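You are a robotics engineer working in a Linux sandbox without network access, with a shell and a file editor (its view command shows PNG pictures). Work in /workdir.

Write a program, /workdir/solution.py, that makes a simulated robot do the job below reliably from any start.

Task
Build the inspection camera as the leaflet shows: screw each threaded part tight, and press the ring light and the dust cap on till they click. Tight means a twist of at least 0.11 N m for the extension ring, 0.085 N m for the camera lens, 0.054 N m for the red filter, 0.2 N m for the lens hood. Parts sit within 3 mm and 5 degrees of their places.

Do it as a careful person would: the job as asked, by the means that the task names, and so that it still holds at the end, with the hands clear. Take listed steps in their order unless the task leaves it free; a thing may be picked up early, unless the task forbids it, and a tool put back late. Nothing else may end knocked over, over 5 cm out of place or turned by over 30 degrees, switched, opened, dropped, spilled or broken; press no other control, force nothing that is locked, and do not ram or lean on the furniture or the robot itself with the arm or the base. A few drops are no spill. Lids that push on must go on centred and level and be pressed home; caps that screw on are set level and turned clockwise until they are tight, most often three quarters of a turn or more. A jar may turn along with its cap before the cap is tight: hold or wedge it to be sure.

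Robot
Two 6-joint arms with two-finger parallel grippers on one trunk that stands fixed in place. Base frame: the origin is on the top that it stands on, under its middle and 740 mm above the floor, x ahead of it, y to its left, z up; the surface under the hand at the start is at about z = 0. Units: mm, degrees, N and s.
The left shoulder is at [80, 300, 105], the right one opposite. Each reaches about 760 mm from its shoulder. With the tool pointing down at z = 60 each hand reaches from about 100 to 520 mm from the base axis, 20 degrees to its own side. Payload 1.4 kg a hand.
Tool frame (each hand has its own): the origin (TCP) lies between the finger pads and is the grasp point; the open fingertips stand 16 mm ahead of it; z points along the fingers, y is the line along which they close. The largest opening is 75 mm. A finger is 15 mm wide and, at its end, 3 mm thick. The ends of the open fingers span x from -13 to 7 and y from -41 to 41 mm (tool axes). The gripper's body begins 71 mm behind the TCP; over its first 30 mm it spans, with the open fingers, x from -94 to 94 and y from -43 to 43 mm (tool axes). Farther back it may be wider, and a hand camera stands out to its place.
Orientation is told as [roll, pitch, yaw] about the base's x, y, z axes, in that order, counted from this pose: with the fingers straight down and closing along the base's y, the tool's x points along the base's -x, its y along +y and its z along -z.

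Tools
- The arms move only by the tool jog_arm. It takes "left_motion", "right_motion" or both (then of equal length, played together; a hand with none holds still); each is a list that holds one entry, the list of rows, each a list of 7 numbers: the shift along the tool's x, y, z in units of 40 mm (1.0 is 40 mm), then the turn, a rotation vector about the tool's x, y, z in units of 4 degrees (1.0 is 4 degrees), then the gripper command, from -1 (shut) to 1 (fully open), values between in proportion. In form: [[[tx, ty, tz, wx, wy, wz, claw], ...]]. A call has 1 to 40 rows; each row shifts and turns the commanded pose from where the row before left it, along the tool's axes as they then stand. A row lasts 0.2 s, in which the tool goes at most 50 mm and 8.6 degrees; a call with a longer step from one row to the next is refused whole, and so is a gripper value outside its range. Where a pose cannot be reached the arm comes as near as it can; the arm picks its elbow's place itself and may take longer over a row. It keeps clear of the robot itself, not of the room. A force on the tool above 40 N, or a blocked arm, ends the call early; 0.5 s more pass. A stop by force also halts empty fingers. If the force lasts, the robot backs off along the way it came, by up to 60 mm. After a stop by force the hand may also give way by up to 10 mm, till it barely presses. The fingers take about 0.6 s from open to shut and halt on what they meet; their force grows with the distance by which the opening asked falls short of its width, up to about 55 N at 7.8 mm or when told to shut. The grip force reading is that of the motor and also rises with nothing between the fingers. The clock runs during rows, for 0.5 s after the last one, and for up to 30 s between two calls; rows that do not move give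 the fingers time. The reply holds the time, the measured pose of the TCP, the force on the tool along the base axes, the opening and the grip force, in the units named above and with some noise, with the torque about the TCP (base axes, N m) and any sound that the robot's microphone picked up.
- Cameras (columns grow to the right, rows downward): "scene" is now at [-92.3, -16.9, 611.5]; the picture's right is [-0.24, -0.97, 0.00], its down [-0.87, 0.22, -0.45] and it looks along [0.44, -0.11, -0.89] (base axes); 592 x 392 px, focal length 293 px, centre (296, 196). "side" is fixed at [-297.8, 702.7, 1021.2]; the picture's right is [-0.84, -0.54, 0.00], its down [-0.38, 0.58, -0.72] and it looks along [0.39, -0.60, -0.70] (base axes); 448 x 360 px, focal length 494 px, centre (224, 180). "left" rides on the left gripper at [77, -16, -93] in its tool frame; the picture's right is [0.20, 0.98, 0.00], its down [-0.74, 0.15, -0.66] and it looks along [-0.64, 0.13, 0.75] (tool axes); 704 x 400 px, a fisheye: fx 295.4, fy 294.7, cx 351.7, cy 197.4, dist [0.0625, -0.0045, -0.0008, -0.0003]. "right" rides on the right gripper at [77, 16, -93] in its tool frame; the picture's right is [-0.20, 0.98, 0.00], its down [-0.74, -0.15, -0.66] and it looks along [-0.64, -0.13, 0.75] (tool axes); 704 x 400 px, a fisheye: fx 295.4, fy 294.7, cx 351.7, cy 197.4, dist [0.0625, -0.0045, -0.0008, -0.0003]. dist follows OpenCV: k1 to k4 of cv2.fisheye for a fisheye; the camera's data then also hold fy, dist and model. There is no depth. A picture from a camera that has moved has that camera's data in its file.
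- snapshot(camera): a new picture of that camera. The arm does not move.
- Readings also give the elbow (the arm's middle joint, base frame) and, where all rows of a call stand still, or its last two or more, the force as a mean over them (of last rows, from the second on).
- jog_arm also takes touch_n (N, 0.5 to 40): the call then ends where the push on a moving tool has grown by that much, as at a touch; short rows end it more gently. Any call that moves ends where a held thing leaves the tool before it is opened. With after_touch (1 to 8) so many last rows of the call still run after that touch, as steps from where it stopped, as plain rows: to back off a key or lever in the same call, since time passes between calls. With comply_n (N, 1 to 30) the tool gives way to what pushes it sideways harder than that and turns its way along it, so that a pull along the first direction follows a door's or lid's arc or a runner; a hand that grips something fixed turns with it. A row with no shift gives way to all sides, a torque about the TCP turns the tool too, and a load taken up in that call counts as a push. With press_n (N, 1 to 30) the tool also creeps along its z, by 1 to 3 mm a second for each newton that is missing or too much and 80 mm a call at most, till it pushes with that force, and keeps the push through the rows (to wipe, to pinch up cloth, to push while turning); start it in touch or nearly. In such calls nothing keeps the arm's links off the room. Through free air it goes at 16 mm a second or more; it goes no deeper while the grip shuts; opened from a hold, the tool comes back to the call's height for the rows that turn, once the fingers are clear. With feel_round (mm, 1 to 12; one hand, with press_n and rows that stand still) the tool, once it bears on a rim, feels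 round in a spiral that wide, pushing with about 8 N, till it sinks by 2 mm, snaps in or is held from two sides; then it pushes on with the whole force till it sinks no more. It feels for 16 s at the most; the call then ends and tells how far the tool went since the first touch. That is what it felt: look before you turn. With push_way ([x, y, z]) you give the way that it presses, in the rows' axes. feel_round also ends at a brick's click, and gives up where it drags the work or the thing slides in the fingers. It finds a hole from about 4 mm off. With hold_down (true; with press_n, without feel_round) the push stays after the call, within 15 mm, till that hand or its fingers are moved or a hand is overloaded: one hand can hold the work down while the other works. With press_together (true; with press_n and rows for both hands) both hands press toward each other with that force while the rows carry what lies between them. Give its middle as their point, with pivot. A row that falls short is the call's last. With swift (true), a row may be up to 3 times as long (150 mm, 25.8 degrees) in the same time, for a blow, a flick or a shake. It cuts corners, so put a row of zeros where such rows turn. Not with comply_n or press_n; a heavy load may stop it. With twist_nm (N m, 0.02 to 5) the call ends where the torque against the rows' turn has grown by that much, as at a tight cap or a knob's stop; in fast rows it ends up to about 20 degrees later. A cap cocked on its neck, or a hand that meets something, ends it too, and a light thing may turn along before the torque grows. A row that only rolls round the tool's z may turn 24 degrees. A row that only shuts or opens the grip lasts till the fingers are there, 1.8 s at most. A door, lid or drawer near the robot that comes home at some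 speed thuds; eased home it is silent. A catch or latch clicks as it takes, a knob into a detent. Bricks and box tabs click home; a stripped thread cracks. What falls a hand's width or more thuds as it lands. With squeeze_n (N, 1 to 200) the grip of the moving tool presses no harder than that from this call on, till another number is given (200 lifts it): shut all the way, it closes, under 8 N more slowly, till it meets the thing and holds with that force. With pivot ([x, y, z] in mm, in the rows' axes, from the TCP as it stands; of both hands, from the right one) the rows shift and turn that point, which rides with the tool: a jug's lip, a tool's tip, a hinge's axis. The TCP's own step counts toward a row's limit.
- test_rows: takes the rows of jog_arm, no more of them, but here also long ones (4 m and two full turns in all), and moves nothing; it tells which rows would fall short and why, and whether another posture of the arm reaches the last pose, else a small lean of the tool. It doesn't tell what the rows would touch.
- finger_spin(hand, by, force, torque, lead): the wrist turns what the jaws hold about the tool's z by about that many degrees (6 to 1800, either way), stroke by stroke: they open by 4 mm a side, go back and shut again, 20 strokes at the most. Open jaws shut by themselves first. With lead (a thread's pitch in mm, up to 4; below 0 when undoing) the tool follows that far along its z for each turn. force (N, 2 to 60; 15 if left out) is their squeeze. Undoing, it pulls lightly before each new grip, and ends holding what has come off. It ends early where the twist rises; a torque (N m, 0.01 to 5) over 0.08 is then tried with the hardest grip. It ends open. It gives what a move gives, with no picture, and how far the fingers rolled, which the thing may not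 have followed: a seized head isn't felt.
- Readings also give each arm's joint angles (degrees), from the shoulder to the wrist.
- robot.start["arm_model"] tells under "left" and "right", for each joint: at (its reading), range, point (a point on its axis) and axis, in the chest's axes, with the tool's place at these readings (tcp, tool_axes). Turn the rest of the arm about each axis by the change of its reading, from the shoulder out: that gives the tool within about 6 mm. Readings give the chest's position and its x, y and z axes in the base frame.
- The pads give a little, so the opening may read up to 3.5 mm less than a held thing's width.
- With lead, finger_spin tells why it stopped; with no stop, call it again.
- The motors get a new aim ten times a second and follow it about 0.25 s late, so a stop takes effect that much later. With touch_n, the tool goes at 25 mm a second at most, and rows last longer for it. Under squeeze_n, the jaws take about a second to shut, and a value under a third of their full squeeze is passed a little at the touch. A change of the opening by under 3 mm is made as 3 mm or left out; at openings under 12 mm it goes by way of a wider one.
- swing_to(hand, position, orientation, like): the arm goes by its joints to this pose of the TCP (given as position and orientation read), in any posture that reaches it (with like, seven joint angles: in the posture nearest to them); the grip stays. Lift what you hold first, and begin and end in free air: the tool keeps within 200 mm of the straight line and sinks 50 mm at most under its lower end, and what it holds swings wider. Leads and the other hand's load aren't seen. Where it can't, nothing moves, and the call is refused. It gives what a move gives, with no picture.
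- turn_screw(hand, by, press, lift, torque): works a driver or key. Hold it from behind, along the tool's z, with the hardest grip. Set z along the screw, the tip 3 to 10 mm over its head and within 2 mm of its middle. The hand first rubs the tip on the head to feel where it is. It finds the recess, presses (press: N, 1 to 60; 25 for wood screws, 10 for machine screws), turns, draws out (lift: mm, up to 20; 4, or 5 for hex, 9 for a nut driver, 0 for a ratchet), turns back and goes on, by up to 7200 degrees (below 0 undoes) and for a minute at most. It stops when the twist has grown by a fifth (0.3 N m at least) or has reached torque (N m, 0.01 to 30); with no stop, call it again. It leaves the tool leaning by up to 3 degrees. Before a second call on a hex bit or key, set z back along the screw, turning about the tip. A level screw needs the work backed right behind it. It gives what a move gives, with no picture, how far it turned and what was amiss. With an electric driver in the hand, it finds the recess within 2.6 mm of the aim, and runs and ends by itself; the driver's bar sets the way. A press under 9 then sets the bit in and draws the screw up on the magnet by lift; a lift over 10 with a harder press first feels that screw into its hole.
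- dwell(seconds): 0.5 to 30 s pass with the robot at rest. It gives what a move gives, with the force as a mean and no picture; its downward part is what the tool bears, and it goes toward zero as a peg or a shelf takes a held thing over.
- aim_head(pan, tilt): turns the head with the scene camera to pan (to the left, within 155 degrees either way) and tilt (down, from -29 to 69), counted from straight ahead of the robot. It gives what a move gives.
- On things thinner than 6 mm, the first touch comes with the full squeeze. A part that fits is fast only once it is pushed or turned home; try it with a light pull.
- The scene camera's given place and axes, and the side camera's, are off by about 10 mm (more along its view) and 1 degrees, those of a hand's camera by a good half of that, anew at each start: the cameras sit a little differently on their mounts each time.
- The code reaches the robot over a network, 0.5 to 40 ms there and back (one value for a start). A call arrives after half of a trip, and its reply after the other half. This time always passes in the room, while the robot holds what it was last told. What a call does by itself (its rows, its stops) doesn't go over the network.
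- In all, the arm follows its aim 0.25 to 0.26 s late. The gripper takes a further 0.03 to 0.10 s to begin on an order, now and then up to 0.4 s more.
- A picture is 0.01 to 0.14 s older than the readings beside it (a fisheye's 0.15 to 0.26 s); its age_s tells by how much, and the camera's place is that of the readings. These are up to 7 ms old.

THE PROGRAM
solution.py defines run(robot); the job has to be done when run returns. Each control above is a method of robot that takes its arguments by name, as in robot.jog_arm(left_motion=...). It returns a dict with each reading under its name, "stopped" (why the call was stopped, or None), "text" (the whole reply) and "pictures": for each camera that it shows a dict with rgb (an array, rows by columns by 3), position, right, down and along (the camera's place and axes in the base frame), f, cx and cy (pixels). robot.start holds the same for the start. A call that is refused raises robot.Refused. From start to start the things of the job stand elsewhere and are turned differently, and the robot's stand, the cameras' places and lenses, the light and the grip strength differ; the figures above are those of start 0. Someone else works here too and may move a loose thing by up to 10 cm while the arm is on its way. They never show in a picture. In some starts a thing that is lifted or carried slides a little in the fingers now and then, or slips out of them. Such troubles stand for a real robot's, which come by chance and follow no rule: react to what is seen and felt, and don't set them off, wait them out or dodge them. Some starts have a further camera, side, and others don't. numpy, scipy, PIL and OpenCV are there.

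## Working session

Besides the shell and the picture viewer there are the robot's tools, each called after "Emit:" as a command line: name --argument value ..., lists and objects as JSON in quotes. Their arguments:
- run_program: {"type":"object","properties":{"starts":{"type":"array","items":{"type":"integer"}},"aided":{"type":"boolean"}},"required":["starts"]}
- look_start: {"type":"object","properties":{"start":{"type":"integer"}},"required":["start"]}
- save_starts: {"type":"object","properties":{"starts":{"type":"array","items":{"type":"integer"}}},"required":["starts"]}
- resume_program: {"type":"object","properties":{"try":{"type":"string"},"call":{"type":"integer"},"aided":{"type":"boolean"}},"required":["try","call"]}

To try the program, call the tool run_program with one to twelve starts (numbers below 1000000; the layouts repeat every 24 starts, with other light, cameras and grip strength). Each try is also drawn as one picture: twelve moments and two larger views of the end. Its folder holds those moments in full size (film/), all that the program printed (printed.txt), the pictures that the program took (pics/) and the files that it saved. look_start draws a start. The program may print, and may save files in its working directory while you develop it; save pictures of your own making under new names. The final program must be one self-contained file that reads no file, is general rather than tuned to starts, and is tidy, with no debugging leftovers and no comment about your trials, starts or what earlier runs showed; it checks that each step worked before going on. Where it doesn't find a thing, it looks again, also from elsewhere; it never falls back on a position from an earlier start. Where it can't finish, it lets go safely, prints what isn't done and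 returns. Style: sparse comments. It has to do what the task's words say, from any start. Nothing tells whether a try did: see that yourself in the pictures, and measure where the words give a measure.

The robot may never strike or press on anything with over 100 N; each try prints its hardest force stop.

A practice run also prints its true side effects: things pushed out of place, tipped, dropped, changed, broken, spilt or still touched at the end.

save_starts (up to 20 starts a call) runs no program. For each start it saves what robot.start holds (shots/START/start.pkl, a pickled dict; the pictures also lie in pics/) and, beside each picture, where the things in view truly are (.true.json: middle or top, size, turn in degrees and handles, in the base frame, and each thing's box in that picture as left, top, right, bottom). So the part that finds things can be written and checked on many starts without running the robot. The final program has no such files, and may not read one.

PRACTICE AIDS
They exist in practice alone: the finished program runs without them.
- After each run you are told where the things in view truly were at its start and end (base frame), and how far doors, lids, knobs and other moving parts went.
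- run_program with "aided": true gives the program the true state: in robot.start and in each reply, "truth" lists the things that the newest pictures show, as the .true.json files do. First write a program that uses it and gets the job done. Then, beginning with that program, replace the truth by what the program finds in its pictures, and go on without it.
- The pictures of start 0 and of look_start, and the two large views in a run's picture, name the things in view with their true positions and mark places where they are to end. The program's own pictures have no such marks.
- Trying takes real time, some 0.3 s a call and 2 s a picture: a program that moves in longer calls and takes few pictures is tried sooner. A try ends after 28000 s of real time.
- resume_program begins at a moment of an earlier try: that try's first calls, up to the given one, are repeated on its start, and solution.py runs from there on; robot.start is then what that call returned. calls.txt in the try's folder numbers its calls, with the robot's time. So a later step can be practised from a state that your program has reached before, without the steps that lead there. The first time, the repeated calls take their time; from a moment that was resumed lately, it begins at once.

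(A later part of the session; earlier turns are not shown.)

```bash
cd /workdir; cat src/f_bench.py src/g_paths.py
```

```text
# ---------------------------------------------------------------- seeing

SCENE = 'scene'
ON_TABLE = np.array([1, 1, 0, 0, 0, 1.0])
SIDEWAYS = np.array([1, 1, 0, 0, 0, 0.0])
JOSTLE = np.array([2, 2, 0, 0, 0, 5.0])


class Bench:
    """What is known of the arms and the parts, kept up to date from pictures."""

    def __init__(self, robot):
        self.robot, self.belief = robot, Belief()
        self.arms = [Arm(robot, self.belief, hand) for hand in SIDE]
        self.stack, self.placed, self.misses, self.leaflet = {BODY: 0.0}, [], [], None
        self.upset = set()  # parts that may not stand upright
        self.belief.reset(SCENE, [8, 8, 12, 1, 1, 1])

    def base_of(self, part):
        return BODY if part in self.stack else part

    def pose_of(self, part):
        return self.belief.pose(self.base_of(part)) @ pose(self.stack.get(part, 0) * UP)

    def place_of(self, part):
        return self.pose_of(part)[:3, 3]

    def posts(self, part):
        """Upright cylinders (x, y, radius, top) that enclose a part and what is built on it."""
        T = self.pose_of(part)
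        if part is BODY:
            return [(*T[:2, 3], part.reach, 41), (*T[:2, 3], 19, part.height)] + [
                post for upper in self.stack if upper is not BODY for post in self.posts(upper)]
        if part.whole is not part or part in self.upset:
            return [(*T[:2, 3], part.reach + 8, part.height + 5)]
        return [(*T[:2, 3], outer, T[2, 3] + top) for _, outer, _, top in part.tubes]

    def top(self, part=BODY):
        if part is BODY:
            return max(height + upper.height for upper, height in self.stack.items())
        return self.posts(part)[-1][3]

    def parking(self, arm):
        return arm.pointing([230, 430 * SIDE[arm.hand], 140], 0)

    def note_loss(self, part):
        if part in self.placed:
            self.placed.remove(part)
            self.misses.append((part.whole, self.belief.pose(part)[:3, 3]))
        if part is not BODY:
            self.stack.pop(part, None)
            if part.whole is not part or sum(other is part for other, _ in self.misses) > 1:
                self.upset.add(part.whole)

    def note_shape(self, part, shape, T, spread):
        self.placed[self.placed.index(part)] = shape
        self.belief.reset(shape, spread, T)

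    def note_pick(self, arm, part):
        def in_hand():
            T = inverse(arm.tool()) @ self.belief.pose(part)
            return pose(T[:3, 3] * [1, 0, 1], ry(np.degrees(np.arctan2(-T[0, 2], -T[2, 2]))) @ DOWN)

        kept = np.array([1, 0, 1, 0, 1, 0])
        self.belief.derive(part, in_hand, arm.keys + [part], kept, 0.25 + 0.25 * kept)
        arm.holding = part
        self.upset |= {part.whole} - {BODY}

    def note_put(self, arm, part):
        def on_table():
            return levelled(arm.tool() @ self.belief.pose(part))

        self.belief.derive(part, on_table, arm.keys + [part], ON_TABLE, [1.5, 1.5, 0.1, 0.05, 0.05, 2 * bool(part.period)])

    def find_fingers(self, arm):
        """Learns where the hand's camera sits from the outline of the fingers."""
        def expected():
            return inverse(self.belief.pose(arm.mount))

        def model(T):
            return finger_outline(arm.opening)

        for width in (34, WIDEST):
            arm.grip(width)
            picture, doubt = arm.snapshot(), np.diag(np.square([5, 5, 5, 0.6, 0.6, 0.6]))
            fit = max((Fit(picture, model, search(picture, model, pose(nearer * UP) @ expected(), doubt), doubt)
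                       for nearer in (-18, -9, 0, 9, 18)), key=lambda fit: fit.support)
            self.belief.observe(expected, [arm.mount], fit.pose, fit.information, 100)
            log('fingers', fit.support, self.belief.numbers(arm.mount))

    def seen_from(self, arm, part):
        """The pose of part in the arm's camera as a function of the belief, and what it depends on."""
        if part is arm.holding:
            return lambda: inverse(self.belief.pose(arm.mount)) @ self.belief.pose(part), [arm.mount, part]
        return lambda: inverse(arm.camera()) @ self.belief.pose(part), arm.keys + [part]

    def sight(self, arm, picture, part, reach=0.0, ignoring=None):
        """Seeks part within reach of where it is believed to be: True if it is there, None if that is unclear."""
        expected, keys = self.seen_from(arm, part)
        guess = expected()
        others = [(other, self.seen_from(arm, other)[0]()) for other in self.placed if other is not part]
        others += [(upper, T @ pose(height * UP)) for other, T in others if other is BODY 
                   for upper, height in self.stack.items() if height]
        others = [(other, T) for other, T in others if length(T[:3, 3]) < length(guess[:3, 3]) + 30
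                  and unit(T[:3, 3]) @ unit(guess[:3, 3]) > 0.75]

        def model(T):
            return stack_outline(self.stack if part is BODY else {part: 0}, T, others, ignoring)

        known = self.belief.doubt(expected, keys)
        doubt = known + np.diag(np.square((1 + reach / 3) * SIDEWAYS))
        leeway = doubt + np.diag(np.square([0.5, 0.5, 0.5, 0.3, 0.3, 3]))
        fit = Fit(picture, model, guess, leeway, (4, 3, 2, 2))
        if fit.support < 0.88 and fit.count > 15:
            start = search(picture, model, guess, doubt, range(-42, 43, 6) if part.period else [0])
            fit = max(fit, Fit(picture, model, start, leeway, (4, 4, 3, 2, 2)), key=lambda fit: fit.support)
        shift = gap(guess, fit.pose)
        tracked = length(shift[:2]) < 4 and known[:2, :2].max() < 16
        needed = 0.45 if part.whole is not part else 0.52 if tracked else 0.66 if part is BODY else 0.76
        seen = fit.count > 30 and fit.support > needed
        taken = False
        if seen:
            information = fit.information / (1 + 8 * max(0.0, 0.85 - fit.support)) ** 2
            self.belief.loosen(part, shift * [0, 0, 0, 0, 0, bool(part.period)])
            taken = self.belief.observe(expected, keys, fit.unbiased, information, 20)
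            if not taken:
                self.belief.loosen(part, length(shift[:2]) * SIDEWAYS)
                taken = self.belief.observe(expected, keys, fit.unbiased, information / 10, 30)
        log_fit(picture, part, model, fit, taken, self.belief)
        if taken or seen and tracked:
            return True
        return False if fit.count > 90 and fit.support < 0.33 else None

    def watch_load(self, arm, picture):
        """Follows the held part, which may have slid in the fingers."""
        part = arm.holding
        expected, keys = self.seen_from(arm, part)
        doubt = np.diag(np.square([1.5, 0.3, 2, 0.3, 2, 1]))

        def model(T):
            return stack_outline(self.stack if part is BODY else {part: 0}, T)

        fit = Fit(picture, model, expected(), doubt / 2, (4, 3, 2))
        if fit.support < 0.65:
            starts = [search(picture, model, expected() @ pose(-slide * UP), doubt)
                      for slide in np.arange(0, part.height - part.grip, 4)]
            slid = max((Fit(picture, model, start, doubt) for start in starts), key=lambda fit: fit.support)
            fit = slid if slid.support > max(0.7, fit.support + 0.22) else fit
        taken = False  # DEV
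        if fit.support > 0.6:
            shift = gap(expected(), fit.pose) * [1, 0, 1, 0, 1, 0]
            self.belief.loosen(part, shift * (length(shift * [1, 0, 1, 0, 0.5, 0]) > 1.5))
            taken = self.belief.observe(expected, keys, fit.pose, fit.information / 2, 60)
        log_fit(picture, part, model, fit, taken, self.belief)

    def view(self, arm):
        picture = arm.snapshot()
        mask_fingers(picture, self.belief.pose(arm.mount), arm.opening)
        return picture

    def look(self, arm, target, reach=6.0, ignoring=None):
        """Checks every part in the hand's view, and above all the target."""
        picture = self.view(arm)
        if arm.holding and tilt(self.belief.pose(arm.holding)) < 35:
            self.watch_load(arm, picture)
        for part in [part for part in self.placed if part not in (target, arm.holding, *self.upset)]:
            centre = self.seen_from(arm, part)[0]()[:3, 3]
            if length(centre) < 290 and picture.shows(picture.project(centre)):
                if self.sight(arm, picture, part) is False and not self.sight(arm, picture, part, 25):
                    log('GONE', tru(part))
                    self.note_loss(part)
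        doubtful = [ignoring] + [part for part in list(self.stack)[1:][-1:] if target is BODY and part is not ignoring]
        if target is not arm.holding and not any(self.sight(arm, picture, target, r, part)
                                                 for r in (reach, 25) for part in doubtful):
            raise Lost(target)
        return picture

    def measure(self, arm, part):
        """How far part is from its seat on the camera, as a nudge; None if it is not on the camera."""
        picture = self.look(arm, BODY, ignoring=part)
        base, doubt = self.seen_from(arm, BODY)[0](), np.diag(np.square([3, 3, 2, 3, 3, 1]))
        below = {other: height for other, height in self.stack.items() if other is not part}
        seat, rim = base @ pose(part.seat * UP), max(height + other.height for other, height in below.items())

        def model(T):
            return stack_outline({part: 0}, T, [(other, base @ pose(height * UP)) for other, height in below.items()])

        fits = [Fit(picture, model, seat, doubt / 4, (3, 2, 2))]
        for rise in np.arange(0, rim - part.seat + 4, 4) if fits[0].support < 0.85 else ():
            fits.append(Fit(picture, model, search(picture, model, seat @ pose(rise * UP), doubt), doubt))
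        fit = max(fits, key=lambda fit: fit.support + 0.08 * (fit is fits[0]))
        log_fit(picture, part, model, fit, True, self.belief)
        log('measured', part.name, fit.support, gap(seat, fit.pose))
        return gap(seat, fit.pose) if fit.support > 0.65 and colour_share(picture, part, fit.pose) > 0.4 else None

    def judge(self, part, views):
        """Finds which way up a part lies, from some (picture, camera pose)."""
        def match(shape, yaw):
            model, fits = partial(stack_outline, {shape: 0}), []
            T = pose(self.place_of(part), rz(yaw))
            for (picture, camera), reach in zip(views, (10, 3, 3)):
                start = search(picture, model, inverse(camera) @ T, np.diag(np.square(reach * SIDEWAYS)))
                fits.append(Fit(picture, model, start, np.diag(np.square([2, 2, 1, 0.5, 0.5, 8])), (4, 3, 2, 2)))
                T = levelled(camera @ fits[-1].pose)
            support = np.mean([fit.support for fit in fits])
            return (support - 0.3) * np.sqrt(np.mean([fit.count for fit in fits])), support, shape, T

        score, support, _, T = match(Fallen(part, 0), 0)
        matches = [(1.12 * score, support, part, T)] + [match(ON_SIDE[part], yaw) for yaw in range(0, 360, 20)]
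        matches += [match(ON_HEAD[part], 0)] if part in ON_HEAD else []
        _, support, shape, T = max(matches, key=lambda match: match[0])
        log('judged', part.name, getattr(shape, 'pitch', 0), support, np.array([matches[0][0], max(m[0] for m in matches[1:19]), matches[-1][0]]), tru(part))
        if support < 0.45:
            raise Lost(part)
        self.note_shape(part, shape, T, [3, 3, 0.1, 0.05, 0.05, 3 * bool(shape.period)])
        self.upset.remove(part)

    def scan(self, picture, camera, keys, wanted, leniency=1.0):
        """Searches the whole picture for the wanted parts; camera gives its pose from the belief."""
        colours, eye = colour_maps(picture), camera()
        x, y = np.moveaxis(apply(inverse(self.leaflet), TABLE)[..., :2], -1, 0)
        allowed = np.float32(((x < 0) | (np.abs(y) > 250)) & (TABLE[..., 0] > -70) & (np.abs(TABLE[..., 1] + 30) < 500))
        sheet = [(x, y, 0) for x in (-4, 160) for y in np.linspace(-225, 225, 9)]
        paint_out(colours, picture, eye, apply(self.leaflet, sheet), 0.55)
        paint_out(colours, picture, eye, drum(0 * UP, 50, 55))
        for arm in self.arms:
            paint_out(colours, picture, eye, arm.foot + [(x, y, 0) for x in (-38, 38) for y in (-102, 102)])
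            if SCENE in keys:
                paint_out(colours, picture, eye, apply(arm.tool(), hand_points(WIDEST) * 1.2 + 15 * UP))
        for part in sorted(RINGS, key=lambda part: (part in wanted, part in self.upset)):
            if part in wanted:
                misses = sum(length(TABLE - place) < 35 for other, place in self.misses if other is part)
                weights = leniency * allowed * 0.65 ** misses
                place = spot(colours, picture, eye, RINGS[part], weights)
                if place is None and part in self.upset:
                    place = spot(colours, picture, eye, (0.25, part.radius, 2.1 * part.radius, (0, part.radius, 'any')), weights)
                if place is None:
                    continue
                self.belief.reset(part, [100, 100, 0.1, 0.05, 0.05, 25 * (part is BODY)], pose(place))
                ray, information = unit(place - eye[:3, 3]), np.zeros((6, 6))
                information[:3, :3] = (np.eye(3) - np.outer(ray, ray)) / 2.5 ** 2
                self.belief.observe(lambda: inverse(camera()) @ self.belief.pose(part), keys + [part],
                                    inverse(eye) @ pose(place), information)
                self.placed.append(part)
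            if part in self.placed and all(part is not arm.holding for arm in self.arms):
                for x, y, radius, top in self.posts(part):
                    paint_out(colours, picture, eye, drum([x, y, 0], radius + 3, top))

# ---------------------------------------------------------------- keeping clear

def hand_points(opening):
    points = [(x, y, z) for x in np.linspace(-94, 94, 9) for y in (-43, 0, 43) for z in (-68, -105)]
    points += [(x, y, z) for x in (-80, -10) for y in (-35, 35) for z in (-140, -180)]
    for z, back, thickness in ((FINGERTIP, -4, 3), (3, -16, 5), (-11, -31, 8), (-26, -49, 14), (-41, -66, 20),
                               (-60, -88, 30)):
        for share in np.linspace(0, 1, 2 + int(-back / 16)):
            points += [(7 + share * (back - 7), side * (opening / 2 + (1 - share) * thickness), z) for side in (-1, 1)]
        points += [(7, side * opening / 2, z) for side in (-1, 1)]
    return np.array(points)


def load_points(part, held, slide=0.0):
    corners = apply(held, part.corners)
    return np.vstack([hand_points(part.width), corners, corners + slide * UP])


def off_posts(points, posts):
    """Distance from the nearest of some upright cylinders (x, y, radius, top)."""
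    return np.maximum(length(points[:, None, :2] - posts[:, :2]) - posts[:, 2], points[:, 2:] - posts[:, 3]).min()


def off_pole(points):
    return np.hypot(points[:, 0] + 0.22 * (points[:, 2] - 50), points[:, 1]).min() - 26


def off_sheet(points):
    return np.maximum(0.45 * points[:, 2] - 0.89 * points[:, 0] - 4, np.abs(points[:, 1]) - 225).min()


def crossings(start, end):
    """Ways between two (radius, bearing, z, roll, lean) that rise, cross by at most one stop, and sink."""
    lowest, ways = max(start[2], end[2]), [[start, end]]
    for z in [lowest] + [z for z in (95, 120, 145, 170) if z > lowest + 8]:
        stops = [np.array([radius, bearing, z, roll, 0]) for radius in (190, 250, 310) for roll in (start[3], end[3])
                 for bearing in np.linspace(start[1], end[1], 3)]
        for rise, sink in ((z, z), (z, end[2]), (start[2], z), (start[2], end[2])):
            for nearest in (0, 180):
                first, last = (np.r_[max(s[0], nearest), s[1], level, s[3:]] for s, level in ((start, rise), (end, sink)))
                ways += [[start, first, last, end]] + [[start, first, stop, last, end] for stop in stops]
    ways = dict.fromkeys(tuple(tuple(next(stops)) for _, stops in groupby(way, lambda stop: tuple(stop.round()))) for way in ways)
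    return sorted(ways, key=lambda way: length(np.diff(way, axis=0) * [1, 5, 1, 1, 1]).sum())


class Space:
    """The free room for one hand, given as points in its tool frame."""

    def __init__(self, bench, arm, points, without=()):
        self.arm, self.points, self.leaflet = arm, points, inverse(bench.leaflet)
        self.feet = [other.foot for other in bench.arms]
        posts = [(0, 0, 50, 55), (0, 0, 36, 105)]
        posts += [(*other.foot[:2], 45, 120) if other is arm else (*other.foot[:2], 90, 450) for other in bench.arms]
        for part in bench.placed:
            if part not in without and all(part is not other.holding for other in bench.arms):
                posts += bench.posts(part)
        if BODY not in bench.placed and len(bench.stack) > 2:
            posts.append((*bench.place_of(BODY)[:2], 130, bench.top()))
        self.posts = np.array(posts, float)
        self.guarded = np.array([(0, 0, 59, 147)] + [(x, y, *size) for x, y, _ in self.feet for size in ((80, 126), (49, 400))])

    def room(self, T):
        """How far the hand at T is from other things, and from where the robot may hold it off itself."""
        q = self.arm.joints(T)
        if joint_room(q) < 2.5:
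            return np.array([-100, -100])
        reading, joints, axes = linkage(self.arm.hand, q)
        points, read = apply(T, self.points), apply(reading, self.points)
        motor = joints[4:5] + 80 * SIDE[self.arm.hand] * axes[4]
        leaflet = min(off_sheet(apply(self.leaflet, points)), off_sheet(apply(self.leaflet, motor)) - 36)
        plate = (np.abs(read[:, None] - self.feet) - [52, 117, 80]).max(-1).min()
        return np.array([min(off_posts(points, self.posts), off_pole(points), leaflet, points[self.points[:, 2] < 0, 2].min()),
                         min(off_posts(read, self.guarded), off_pole(read), off_pole(motor) - 36, plate)])

    def least(self, poses):
        return np.min([self.room(T) for T in poses], axis=0)

    def polar(self, T):
        offset = T[:3, 3] - self.arm.foot
        roll, lean = self.arm.stance(T)
        return np.array([length(offset[:2]), heading(offset), offset[2], np.clip(roll, -119, 119), lean])

    def pose_at(self, radius, bearing, z, roll, lean):
        return self.arm.raised(self.arm.pointing(self.arm.foot + rz(bearing) @ [radius, 0, z], roll, lean))

    def leg(self, a, b, needed):
        """Poses from a to b round the arm's foot, closer together where there is less room; None if there is too little."""
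        rows = max(length((b - a)[:3] / [20, 4, 20]), length((b - a)[3:]) / 7, abs((b - a)[1:4:2].sum()) / 7, 0.1)
        poses, done, pace = [], 0.0, 0.4
        while done < rows:
            done = done + pace if done + 1.3 * pace < rows else rows
            poses.append(self.pose_at(*(a + (b - a) * done / rows)))
            room = self.room(poses[-1])
            if (room < needed(poses[-1])).any():
                return None
            pace = np.clip(room[0] / 22, 0.25, 1)
        return poses

    def routes(self, T, clearance=14):
        """Ways to T, the shortest first, that keep the clearance wherever their ends allow it."""
        start, end, tight = self.polar(self.arm.tool()), self.polar(T), clearance < 14
        ends = [(P, self.room(P) - [1.5, 1 + 2 * tight]) for P in (self.pose_at(*start), T)]

        def needed(P):
            return np.min([(clearance, -8 * tight)] + [np.maximum(room + 0.25 * length((P - at)[:2, 3]), -60)
                                                       for at, room in ends], axis=0)

        leg = cache(lambda a, b: self.leg(np.array(a), np.array(b), needed))
        for way in crossings(start, end):
            legs = list(zip(way, way[1:] or way))
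            if ends[1][1][0] > 0 and all(leg(a, b) for a, b in legs):
                yield [step for a, b in legs for step in leg(a, b)][:-1] + [T]
```

```bash
cd /workdir; cat src/h_hands.py
```

```text
# ---------------------------------------------------------------- handling the parts

STROKE = 108.0
LEAN = 40.0
PAD = 5.0  # from the fingertips back to the middle of a hold
# Places to search from: bearing outward and radius from the arm's foot, and roll.
VIEWS = ((-20, 170, -100), (-70, 200, -60), (-45, 270, 0), (0, 270, 0), (20, 170, 100), (55, 190, 100))


def jaw_gap(part):
    return min(WIDEST, part.width + 22)


class Hands(Bench):
    """Finds, picks up and sets down parts, with one arm at work at a time."""

    def __init__(self, robot):
        super().__init__(robot)
        self.active, self.surveyed, self.offered, self.setbacks = None, [], None, 0

    def choose(self, arm):
        if self.active not in (None, arm):
            self.retire()
        self.active = arm

    def space(self, arm, slide=0.0):
        if arm.holding:
            return Space(self, arm, load_points(arm.holding, self.belief.pose(arm.holding), slide))
        return Space(self, arm, hand_points(max(arm.width, arm.opening)))

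    def route(self, arm, T):
        """A way to T; if possible, one that stays clear even if the load slides down."""
        slide = arm.holding.height - arm.holding.grip if arm.holding else 0
        for slide, clearance in dict.fromkeys([(slide, 14), (0, 14), (0, 10), (0, 5)]):
            space = self.space(arm, slide)
            for way in islice(space.routes(T, clearance), 6):
                if space.least(way)[1] > 50 * self.setbacks or arm.allows(way):
                    return way
        raise Trouble('there is no clear way')

    def travel(self, arm, T):
        self.choose(arm)
        arm.follow(self.route(arm, T))
        if arm.holding is not BODY:
            arm.reset_aim()

    def retire(self):
        if self.active:
            self.travel(self.active, self.parking(self.active))
        self.active = None

    def missing(self):
        known = [part.whole for part in self.placed] + [self.offered]
        return [part for part in PARTS if self.base_of(part) is part and part not in known]

    def scan_with_head(self, pan, leniency):
        self.robot.aim_head(pan=pan, tilt=58 if pan else 62)
        picture = Picture(self.robot.snapshot(camera=SCENE)['pictures'][SCENE])
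        if self.leaflet is None:
            self.leaflet = spot_leaflet(colour_maps(picture), picture, picture.given)[1]
        self.scan(picture, lambda: picture.given @ self.belief.pose(SCENE), [SCENE], self.missing(), leniency)

    def scan_with_hand(self, arm):
        picture, wanted = self.view(arm), self.missing()
        self.scan(picture, arm.camera, arm.keys, wanted, 5)
        for part in wanted:
            if part in self.placed and part not in self.upset and not self.sight(arm, picture, part, 15):
                self.placed.remove(part)

    def find(self):
        """Looks for the parts whose places are unknown: with the head, then with each hand from several places."""
        for leniency in (1, 2.5):
            self.retire()
            for pan in (0, -35, 35):
                self.scan_with_head(pan, leniency)
                if not self.missing():
                    return
            for arm, (bearing, radius, roll) in [(arm, view) for views in (VIEWS[:1], VIEWS[1:]) for arm in self.arms for view in views]:
                side = SIDE[arm.hand]
                T = arm.pointing(arm.foot + rz(side * bearing) @ [radius, 0, 135], side * roll)
                if (self.space(arm).room(T) > (14, 0)).all():
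                    self.travel(arm, T)
                    self.scan_with_hand(arm)
                    if self.missing() and (bearing, radius, roll) == VIEWS[0]:
                        self.scan_with_head(35 * side, leniency)
                    if not self.missing():
                        return
        raise Trouble('not found: ' + ', '.join(part.name for part in self.missing()))

    def survey(self, arm):
        """Looks at one part from three sides, which shows how the arm's readings are off."""
        if arm in self.surveyed:
            return
        space = Space(self, arm, hand_points(WIDEST))

        def views(part):
            return [arm.pointing(self.place_of(part) + max(z, self.top(part) + 35) * UP, roll)
                    for z, roll in ((125, 0), (100, -90), (100, 90))]

        part = min(self.placed, key=lambda part: abs(length(self.place_of(part) - arm.foot) - 270) + self.top(part)
                   - 20 * min(*space.least(views(part)), 20))
        for k in range(3):
            if (space.room(views(part)[k]) > (12, 0)).all():
                self.travel(arm, views(part)[k])
                self.look(arm, part)
        self.surveyed.append(arm)

    def gripping(self, arm, part, T, roll, lean=0.0):
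        """The tool pose that has the fingers on a part at T, square to its sides if it is not round."""
        height = max(part.grip, self.top() - 82) if part is BODY else part.grip
        point = apply(T, (height + PAD) * UP)
        if part.period:
            roll += wrap(heading(T[:3, 0]) - heading(point - arm.foot) - roll, min(part.period, 180))
        return arm.pointing(point, roll, lean) @ pose((PAD - FINGERTIP) * UP)

    def best_of(self, arm, part, options, rise):
        """Of some (cost, tool pose), the best that leaves the open hand room from rise above it on, or None."""
        space, ranked = Space(self, arm, hand_points(jaw_gap(part)), [part]), []
        for cost, T in options:
            way = [pose(z * UP) @ T for z in (rise, rise / 2, 0)]
            if space.room(T)[0] > 3:
                room, own = space.least(way)
                if room > 3 and own > -45:
                    ranked.append((cost - min(room, 16) - min(own, 6) / 3, own, way))
        for _, own, way in sorted(ranked, key=lambda entry: entry[0])[:6]:
            if own > 5 + 50 * self.setbacks:
                return way[-1]
            self.choose(arm)
            approach = next(space.routes(way[0]), None) or next(space.routes(way[0], 10), None)
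            around = [pose(rz(angle) @ [5 + min(self.setbacks, 3), 0, -2]) @ way[-1] for angle in (0, 90, 180, 270)]
            if approach and arm.allows(approach, way + around):
                return way[-1]
        return None

    def grasp(self, arm, part, T, leans=(0,)):
        """The best stance for picking up a part at T, or None."""
        rolls = np.arange(-135, 136, 90) if part.period else np.arange(-STROKE, STROKE + 1, 12)
        options = [(abs(roll - STROKE) / 100 + abs(lean) / 5, self.gripping(arm, part, T, roll, lean))
                   for roll in rolls for lean in leans]
        if part is ON_SIDE.get(part.whole):
            options = [(cost, tool) for cost, tool in options[1:3] if tool[:3, 2] @ T[:3, 0] < 0.1]
        best = self.best_of(arm, part, options, max(45, (self.top() if part is BODY else part.height) - part.grip + 10))
        return None if best is None else arm.stance(best @ pose((FINGERTIP - PAD) * UP))

    def reach_for(self, arm, part, stance):
        """Lowers the open hand round the part, looking on the way whether it is still there."""
        self.survey(arm)
        base = self.base_of(part)

        def goal(rise):
            return arm.raised(self.gripping(arm, part, self.pose_of(part), *stance), rise)

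        def check(slack):
            self.look(arm, base, slack)
            if length((goal(0) - arm.tool())[:2, 3]) > slack or self.missing():
                raise Trouble('something has been moved')

        arm.width, clear = jaw_gap(part), self.top(part) + 7 + FINGERTIP - goal(0)[2, 3]
        self.travel(arm, goal(max(clear + 22, 65)))
        check(20)
        arm.move(goal(clear), 12)
        arm.settle(goal(clear), across=2, along=3)
        check(6)
        arm.move(goal(1), 6)
        check(6)
        arm.settle(goal(0), across=1.0)

    def shut_on(self, arm, part, squeeze=200.0):
        arm.grip(0, squeeze)
        if abs(arm.opening + 1 - part.width) > 3:
            log('bad grip', arm.opening)
            raise Lost(part)

    def pick(self, arm, part, stance):
        self.reach_for(arm, part, stance)
        self.shut_on(arm, part, 200 if part is BODY else 45)
        self.note_pick(arm, part)
        log('picked', part.name, arm.hand, *stance, arm.opening)
        arm.move(arm.raised(arm.tool(), 25), 10)
        self.look(arm, part)

    def carrying(self, arm, place, roll):
        """The tool pose that stands the held part upright with its foot at place."""
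        held = self.belief.pose(arm.holding)
        lean = np.clip(np.degrees(np.arctan2(held[0, 2], -held[2, 2])), -LEAN, LEAN)
        return arm.pointing(place, roll, lean) @ pose(-held[:3, 3])

    def foot(self, arm):
        return apply(arm.tool(), self.belief.pose(arm.holding)[:3, 3])

    def set_down(self, arm, place, roll):
        part = arm.holding

        def above(height):
            T = self.carrying(arm, place, roll)
            return pose((height - apply(T, load_points(part, self.belief.pose(part)))[:, 2].min()) * UP) @ T

        self.travel(arm, arm.raised(above(25)))
        self.look(arm, part)
        arm.move(above(6), 10)
        arm.move(above(-1), 2)
        arm.follow([arm.tool()], push=6)
        level = (arm.tool() @ self.belief.pose(part) @ part.lie)[2, 2] > 0.995
        self.note_put(arm, part)
        self.let_go(arm, part)
        if level:
            self.look(arm, part)
            self.upset.discard(part)
        else:
            self.note_shape(part, part.whole, self.belief.pose(part), 10 * SIDEWAYS)

    def let_go(self, arm, part):
        arm.holding = None
        arm.relax()
        arm.grip(jaw_gap(part))
        arm.move(arm.raised(arm.tool(), self.top(part) + FINGERTIP + 16 - arm.tool()[2, 3]), 8)

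    def free_places(self, part, gap):
        posts = np.array([post for other in self.placed if other is not part for post in self.posts(other)]).reshape(-1, 4)
        return [place for place in TABLE[125:247:8, 104:467:8].reshape(-1, 3)
                if (length(place[:2] - posts[:, :2]) > part.reach + posts[:, 2] + gap).all()]

    def open_places(self, part, near):
        """Places within easy reach, the roomiest and nearest first."""
        return [place for gap in (50, 35, 20) for place in sorted(self.free_places(part, gap), key=lambda at: length(at - near))
                if 190 < min(length(place - arm.foot) for arm in self.arms) < 380]

    def carry(self, part, places, tipped=None):
        """Takes part to the first of the places where one hand can put it, leaning the hand if it has to.

        To leave it tipped, the hand leans one way to pick it up and the other way to set it down."""
        arms = sorted(self.arms, key=lambda arm: length(self.place_of(part) - arm.foot))
        for leans in ((LEAN,), (-LEAN,)) if tipped else ((0,), (15, -15, 30, -30)):
            stances = [(arm, stance) for arm in arms for stance in [self.grasp(arm, part, self.pose_of(part), leans)] if stance]
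            for place in places() if stances else ():
                for arm, (roll, lean) in stances:
                    there = self.grasp(arm, tipped or part, pose(place, rz(heading(place - arm.foot) + 100)),
                                       [-lean if tipped else lean])
                    if there:
                        self.pick(arm, part, (roll, lean))
                        if tipped:
                            holds = [self.belief.pose(part) @ pose(axes=rz(yaw)) @ part.lie @ inverse(tipped.lie) for yaw in (0, 180)]
                            self.note_shape(part, tipped, min(holds, key=lambda T: T[2, 2]), np.ones(6))
                            arm.holding = tipped
                        self.set_down(arm, place, there[0])
                        log('carried', part.name, arm.hand, place)
                        return True
        return False

    def examine(self, part):
        place, views = self.place_of(part), []
        for arm in sorted(self.arms, key=lambda arm: abs(length(place - arm.foot) - 300)):
            for roll in (-70, 0, 70, 105, -105):
                T = arm.raised(arm.pointing(place + (62 + 2 * part.radius) * UP, roll))
                if len(views) < 3 and (self.space(arm).room(T) > (14, 0)).all():
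                    arm.width = WIDEST
                    self.travel(arm, T)
                    views.append((self.view(arm), arm.camera()))
                    log('VIEW', part.name, arm.hand)
        if not views:
            raise Lost(part)
        self.judge(part, views)

    def stand_up(self, part):
        """Tips a fallen part by a quarter turn, or else turns it to where a hand can do that."""
        places = partial(self.open_places, part, self.place_of(part))
        if not (self.carry(part, places, ON_SIDE[part.whole] if part.pitch == 180 else part.whole) or self.carry(part, places)):
            raise Lost(part)
```

```bash
cd /workdir; cat src/j_job.py; cat e9.py; cat e13.py; cat mk.sh; cat final.py
```

```text
# ---------------------------------------------------------------- the job

THREAD = 1020.0  # degrees that a thread runs freely, at the least
FREE_TWIST = 0.145
EASY_PUSH = 9


class Job(Hands):
    def __init__(self, robot):
        super().__init__(robot)
        self.todo, self.seated, self.turned = list(PARTS[1:]), False, 0.0

    def stroke(self, arm, part, place):
        """The widest span of rolls in which the arm can fit part to a body at place, highest first."""
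        space = Space(self, arm, hand_points(jaw_gap(part)), [BODY, part])
        above = max(other.seat + other.height for other in PARTS[:PARTS.index(part)])
        low, high = (place + (z + part.grip + FINGERTIP) * UP for z in (part.seat, above + 14))
        spans = [[]]
        for roll in np.arange(STROKE, -STROKE - 1, -18):
            if space.least([arm.pointing(at, roll) for at in (low, low + 4 * UP if spans[-1] else high)]).min() > 0:
                spans[-1].append(roll)
            else:
                spans.append([])
        span = max(spans, key=len)
        return (span[0], span[-1]) if len(span) > (5 if part.twist else 2) else None

    def seat_body(self, must_move):
        """Moves the body to where the hands work well and the fewest parts need handing over."""
        here, loose = self.place_of(BODY), [self.place_of(part) for part in self.placed if part is not BODY]

        def cost(place):
            builders = [arm for arm in self.arms if 185 < length(place - arm.foot) < 352]
            handed = sum(all(length(other - arm.foot) > 440 for arm in builders) for other in loose)
            crowding = sum(max(0, 110 - length(self.place_of(part) - place)) / 40
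                           for part in self.placed if part not in (BODY, EXTENSION, LENS))
            return (handed + crowding * (1 + 9 * must_move) + 20 * (not builders) + max(0, 185 - length(place)) / 30
                    + (place is not here) + length(place - here) / 400)

        def suitable():
            for place in sorted(self.free_places(BODY, 12) + [here] * (not must_move), key=cost):
                if any(all(self.stroke(arm, part, place) for part in self.todo) for arm in self.arms):
                    yield place

        if next(suitable(), here) is not here:
            return self.carry(BODY, lambda: (place for place in suitable() if length(place - here) > 15))
        return False

    def over(self, arm, roll, height, aside=0.0):
        return self.carrying(arm, self.place_of(BODY) + (self.top() + height) * UP + aside, roll)

    def check_offer(self, arm, reach):
        part, place = arm.holding, self.place_of(BODY)
        self.look(arm, BODY, reach)
        held = self.belief.pose(part)
        if length(self.place_of(BODY) - place) > 25:
            raise Trouble('the camera body has been moved')
        if held[2, 3] > part.grip + FINGERTIP + 6 or tilt(held) > 6:
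            raise Trouble(f'the {part.name} has slid in the fingers')

    def present(self, arm, roll):
        """Brings the held part beside the camera and then over it."""
        across = self.over(arm, roll, 0)[:3, 1]
        sides = [arm.raised(self.over(arm, roll, 0, side * across), 20) for side in (-62, 62)]
        sides = [T for T in sides if (self.space(arm).room(T) > (8, 0)).all()]
        if sides:
            self.travel(arm, min(sides, key=lambda T: length(T[:3, 3] - arm.foot)))
            self.check_offer(arm, 15)
        self.travel(arm, arm.raised(self.over(arm, roll, 0), 18))
        self.check_offer(arm, 6)

    def off_axis(self, arm):
        return (self.foot(arm) - self.place_of(BODY)) * [1, 1, 0]

    def stir(self, arm, height, radius, twist, lead=0.0):
        """Circles the held part under a light push; turning it meanwhile lets it slide into its seat."""
        roll, centre = arm.stance()[0], self.place_of(BODY) + min(height, self.foot(arm)[2]) * UP + lead
        arm.follow([self.carrying(arm, centre + rz(60 * k) @ [share * radius, 0, 0], roll - twist * (k + 1) / 9)
                    for k, share in enumerate([0.5] + [1] * 6 + [0.5, 0])], push=4)
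        st(self, arm, arm.holding, 'stirred')

    def insert(self, arm, part, roll):
        """Centres the held part and lowers it into its seat; it is lifted again if it ends up on the rim."""
        top = self.top()
        for radius in (1.2, 2.2, 3.2):
            arm.move(self.over(arm, roll, 8), 6)
            for _ in range(2):
                self.check_offer(arm, 3)
                arm.settle(self.over(arm, roll, 4), self.belief.pose(part)[:3, 3], along=1.8)
            st(self, arm, part, 'over')
            arm.move(self.over(arm, roll, -2), 1.5)
            st(self, arm, part, 'down')
            self.stir(arm, top, radius, 18)
            if top - self.foot(arm)[2] < min(3.5, 0.35 * (top - part.seat)):
                self.stir(arm, top, radius, 18, -0.8 * self.off_axis(arm))
            height, now = self.foot(arm)[2] - top, arm.stance()[0]
            if part.seat > top - 5:
                arm.turn(self.over(arm, now, height), self.place_of(BODY), now - roll + 72, 6, EASY_PUSH)
                self.belief.loosen(BODY, JOSTLE)
                self.look(arm, BODY)
                st(self, arm, part, 'deep')
                if length(self.off_axis(arm)) < 4:
                    break
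                arm.turn(arm.tool(), self.foot(arm), -72, 6)
            elif height < -3:
                arm.move(self.over(arm, roll, min(height, part.seat + 3 - top)), 4)
                st(self, arm, part, 'deep')
                self.stir(arm, part.seat + 6, 1.5, 30)
                break
            log('again', self.foot(arm) - self.place_of(BODY))
        else:
            raise Trouble(f'the {part.name} does not go in')
        arm.holding, self.turned = None, 54.0
        self.placed.remove(part)
        self.upset.discard(part)
        self.stack[part] = part.seat + (4 if part is LIGHT else 1)

    def screw(self, arm, part, first, last):
        """Screws the part on. A thread that stops early may only be binding, so it is tried with fresh grips."""
        T, stops = arm.tool(), 0
        while True:
            before = self.turned
            T = self.turn_till_tight(arm, part, T, first, last)
            stops = 1 if self.turned > before + 30 else stops + 1
            log('tight after', self.turned)
            if self.turned > THREAD or stops == 3:
                break
            T = self.regrip(arm, part, max(last + 60, first - 45 * stops))
        if self.turned < 0.6 * THREAD and self.setbacks < 3:
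            arm.turn(T, self.place_of(BODY), arm.stance(T)[0] - first, 4, EASY_PUSH)
            raise Lost(part)

    def turn_till_tight(self, arm, part, T, first, last):
        """Turns stroke by stroke until the part twice takes well over the twist asked; the push holds the body."""
        wanted, push, tight = max(0.24, 1.65 * part.twist), EASY_PUSH, 0
        for _ in range(70):
            dragged = length((arm.tool() - T)[:2, 3]) > 10
            if arm.stance(T)[0] - last < 12 or dragged:
                T = self.regrip(arm, part, first)
            angle = min(72 if self.turned < THREAD - 42 else 24, arm.stance(T)[0] - last) if push == EASY_PUSH else 11
            centre = self.place_of(BODY)
            arm.turn(T, centre, angle, 6 if angle > 24 else 2, push)
            T, twist = pose(centre, rz(-angle)) @ pose(-centre) @ T, arm.twist()
            self.turned += angle * (twist < FREE_TWIST)
            self.stack[part] = part.seat + 1
            st(self, arm, part, '  turned %d p%d tw%.2f' % (self.turned, push, twist))
            tight = tight + 1 if twist > wanted and push > EASY_PUSH else 0
            if tight == 2:
                return T
            if not tight:
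                push = min(26, push + 6) if twist >= FREE_TWIST or dragged else EASY_PUSH
            if self.turned > 1.5 * THREAD:
                break
        self.turned = 0.7 * THREAD
        raise Trouble(f'the {part.name} does not get tight')

    def regrip(self, arm, part, roll):
        arm.relax()
        arm.grip(part.width + 16)
        self.belief.loosen(BODY, JOSTLE)
        if length((self.gripping(arm, part, self.pose_of(part), roll) - arm.tool())[:2, 3]) > 5:
            self.look(arm, BODY, 15)
            arm.move(self.gripping(arm, part, self.pose_of(part), arm.stance()[0]), 4)
        now = arm.stance()[0]
        arm.turn(pose(UP) @ self.gripping(arm, part, self.pose_of(part), now), self.place_of(BODY), now - roll, 8)
        arm.reset_aim()
        self.look(arm, BODY, ignoring=None if part.twist else part)
        arm.settle(self.gripping(arm, part, self.pose_of(part), roll), across=0.9)
        self.shut_on(arm, part)
        return arm.tool()

    def press(self, arm, part):
        """Pushes harder and harder until the part clicks."""
        T = arm.tool()
        for force in (12, 18, 23, 28, 32, 36):
            if not arm.clicked:
                T[2, 3] = arm.tool()[2, 3] - 1
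                arm.follow([T], push=force)
                st(self, arm, part, '  press %d' % force)

    def fasten(self, arm, part, first, last):
        if part is LIGHT:
            self.regrip(arm, part, arm.stance()[0])
        else:
            self.shut_on(arm, part)
        if part.twist:
            self.screw(arm, part, first, last)
        elif part.clicks:
            self.press(arm, part)
        else:
            arm.turn(arm.tool(), self.place_of(BODY), min(20, arm.stance()[0] - last), 4, 6)
        st(self, arm, part, 'done')
        self.stack[part] = part.seat
        self.let_go(arm, part)
        self.belief.loosen(BODY, JOSTLE)
        felt = part.twist or part.clicks and arm.clicked
        if felt:
            self.todo.remove(part)
        off = self.measure(arm, part)
        log('MOUNTED', tru(part, BODY))
        if not felt:
            if off is None or length(off[:2]) > 2.5 or off[2] > 2.5 - part.clicks or length(off[3:5]) > 5:
                raise Lost(part)
            self.todo.remove(part)

    def seek_on_camera(self, arm, part, roll):
        """A part that got away may have stayed on the camera."""
        self.travel(arm, arm.raised(arm.pointing(self.place_of(BODY) + (self.top() + 25) * UP, roll), 35))
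        off, self.offered = self.measure(arm, part), None
        if off is None:
            return self.upset.add(part)
        self.upset.discard(part)
        if length(off[:2]) < 6 and off[2] < 14:
            self.stack[part], self.offered = part.seat + max(off[2], 0), part
        else:
            self.belief.reset(part, [3, 3, 2, 3, 3, 0], self.pose_of(BODY) @ pose(part.seat * UP) @ nudge(off))
            self.placed.append(part)

    def put_aside(self, arm):
        part, here = arm.holding, arm.tool()[:3, 3] * [1, 1, 0]
        for place in self.open_places(part, here):
            stance = self.grasp(arm, part, pose(place), arm.stance(self.carrying(arm, place, 0))[1:])
            if stance:
                return self.set_down(arm, place, stance[0])
        raise Trouble(f'there is no room for the {part.name}')

    def advance(self, part):
        """One step toward having part on the camera."""
        if self.missing():
            return self.find()
        for arm in self.arms:
            if arm.holding:
                return self.put_aside(arm)
        if not self.seated:
            for arm in self.arms:
                self.survey(arm)
            if not self.missing():
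                self.seat_body(must_move=False)
                self.seated = True
            return
        for loose in self.placed:
            if loose in self.upset:
                return self.examine(loose)
            if loose.whole is not loose:
                return self.stand_up(loose)
        body = self.place_of(BODY)
        arms = sorted(self.arms, key=lambda arm: length(self.place_of(part) - arm.foot) + length(body - arm.foot))
        builders = {arm: span for arm in arms for span in [self.stroke(arm, part, body)] if span}
        for arm, (first, last) in builders.items():
            if self.base_of(part) not in self.placed:
                return self.seek_on_camera(arm, part, first)
            if part in self.stack:
                self.reach_for(arm, part, [max(last + 20, first - 90 * (self.setbacks % 2))])
                return self.fasten(arm, part, first, last)
            stance = self.grasp(arm, part, self.pose_of(part))
            if stance:
                self.pick(arm, part, stance)
                self.offered, arm.clicked = part, False
                self.present(arm, first)
                self.insert(arm, part, first)
                return self.fasten(arm, part, first, last)

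        def handy():
            places = [place for place in self.free_places(part, 25) if length(place - body) > 115
                      and any(185 < length(place - arm.foot) < 410 for arm in builders)]
            places.sort(key=lambda place: length(place - self.place_of(part)))
            return (place for place in places if any(self.grasp(arm, part, pose(place)) for arm in builders))

        if builders and self.carry(part, handy):
            return
        if builders and length(self.place_of(part) - body) > 150 or not self.seat_body(must_move=True):
            raise Lost(part)

    def recover(self, trouble):
        """Takes the load off the hand at work and lifts it."""
        if isinstance(trouble, Lost):
            self.note_loss(trouble.part)
        arm = self.active
        if arm and length((arm.tool() - self.parking(arm))[:3, 3]) > 30:
            if not arm.holding:
                arm.relax()
                arm.grip(max(arm.width, jaw_gap(self.todo[0] if self.todo else CAP), arm.opening + 16 * (arm.width == 0)))
            arm.move(arm.raised(arm.tool(), 60), 8)

    def attempt(self, step):
        """Runs a step; if it goes wrong, brings the robot back to where it can go on."""
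        for _ in range(3):
            try:
                return step()
            except (Trouble, self.robot.Refused) as trouble:
                log('TROUBLE', trouble, tru(*self.todo[:1], BODY))
                self.setbacks += 1
                step = partial(self.recover, trouble)

    def wake(self):
        for arm in self.arms:
            arm.swing(arm.joints(self.parking(arm)))
            self.find_fingers(arm)

    def build(self):
        self.wake()
        for part in PARTS[1:]:
            self.setbacks = 0
            for _ in range(24):
                if part in self.todo and self.setbacks < 7:
                    self.attempt(partial(self.advance, part))
            if part in self.todo:
                break
        for arm in self.arms * 2:
            if arm.holding:
                self.attempt(partial(self.put_aside, arm))
        self.attempt(self.retire)
        print('Not mounted: ' + ', '.join(part.name for part in self.todo) if self.todo else 'The camera is built.')
def main(robot):
    job=Job(robot);job.build()
    robot.snapshot(camera='scene');log('END',tru(*PARTS))
def main(robot):
    J=Job(robot);J.wake();J.find()
    for arm in J.arms*2: J.attempt(J.find if J.missing() else partial(J.survey,arm))
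    def settle(part,up):
        if J.missing(): return J.find()
        for arm in J.arms:
            if arm.holding: return J.put_aside(arm)
        if part in J.upset: return J.examine(part)
        shape=[p for p in J.placed if p.whole is part][0]
        if up:
            if shape is part: return 'ok'
            return J.stand_up(shape)
        if shape is ON_HEAD[part]: return 'ok'
        n[0]+=1
        if n[0]>2: return 'ok'
        if shape is not part: J.belief.references[shape]=J.belief.references[shape]@pose(axes=rz(180));J.belief.mean[J.belief.slots[shape]]*=0
        if shape is ON_SIDE[CAP]: J.note_shape(shape,part,J.belief.pose(shape),5*SIDEWAYS);J.upset.add(part);return 'ok'
        places=partial(J.open_places,shape,J.place_of(shape))
        J.carry(shape,places,ON_SIDE[part] if shape is part else part) or J.carry(shape,places)
    for part in SEL:
        for up in (0,1):
            n=[0];J.setbacks=0
            for _ in range(12):
                if J.setbacks>3 or J.attempt(partial(settle,part,up))=='ok': break
            log('RESULT',up,tru(part))
            if not up:
                for p in [p for p in J.placed if p.whole is part]: J.placed.remove(p)
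                J.upset.add(part)
SEL=PARTS[1:]
#!/bin/bash
cd /workdir; cat src/[a-z]_*.py devlog.py "$@" > solution.py; python3 -c "import ast;ast.parse(open('/workdir/solution.py').read())"
import ast,glob,re,builtins
s=''.join(open(f).read() for f in sorted(glob.glob('/workdir/src/[a-z]_*.py')))
drop=set()
for n in ast.walk(ast.parse(s)):
    if isinstance(n,ast.Expr) and isinstance(n.value,ast.Call) and getattr(n.value.func,'id','') in('log','log_fit','st'): drop|=set(range(n.lineno,n.end_lineno+1))
s=''.join(l.rstrip()+'\n' for i,l in enumerate(s.splitlines(),1) if i not in drop and not l.rstrip().endswith('# DEV'))
s=re.sub(r'\n+(# -{20})',r'\n\n\n\1',s)
s=s.replace('taken = self.belief.observe(expected, keys, fit.pose, fit.information / 2, 60)','self.belief.observe(expected, keys, fit.pose, fit.information / 2, 60)')
s+='\n\ndef run(robot):\n    Job(robot).build()\n'
t=ast.parse(s);open('/workdir/solution.py','w').write(s)
names=[n for n in ast.walk(t)]
used={n.id for n in names if isinstance(n,ast.Name) and isinstance(n.ctx,ast.Load)}|{n.attr for n in names if isinstance(n,ast.Attribute) and isinstance(n.ctx,ast.Load)}
made={n.id for n in names if isinstance(n,ast.Name) and isinstance(n.ctx,ast.Store)}|{n.name for n in names if isinstance(n,(ast.FunctionDef,ast.ClassDef,ast.ExceptHandler))}|{(a.asname or a.name) for n in names if isinstance(n,(ast.Import,ast.ImportFrom)) for a in n.names}|{n.arg for n in names if isinstance(n,ast.arg)}
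attrs={n.attr for n in names if isinstance(n,ast.Attribute) and isinstance(n.ctx,ast.Store)}
print('lines',s.count('\n'),'longest',max(map(len,s.splitlines())),'over 120:',sum(len(l)>120 for l in s.splitlines()))
print('unused',sorted(str(x) for x in (made|attrs)-used))
print('undefined',{n.id for n in names if isinstance(n,ast.Name) and isinstance(n.ctx,ast.Load)}-made-set(dir(builtins)))
for f in names:
    if isinstance(f,ast.FunctionDef):
        sub=list(ast.walk(f));l={n.id for n in sub if isinstance(n,ast.Name) and isinstance(n.ctx,ast.Load)}
        u=({n.id for n in sub if isinstance(n,ast.Name) and isinstance(n.ctx,ast.Store)}|{a.arg for a in f.args.args})-l-{'_','self'}
        if u: print(' ',f.name,'never reads',u)
```

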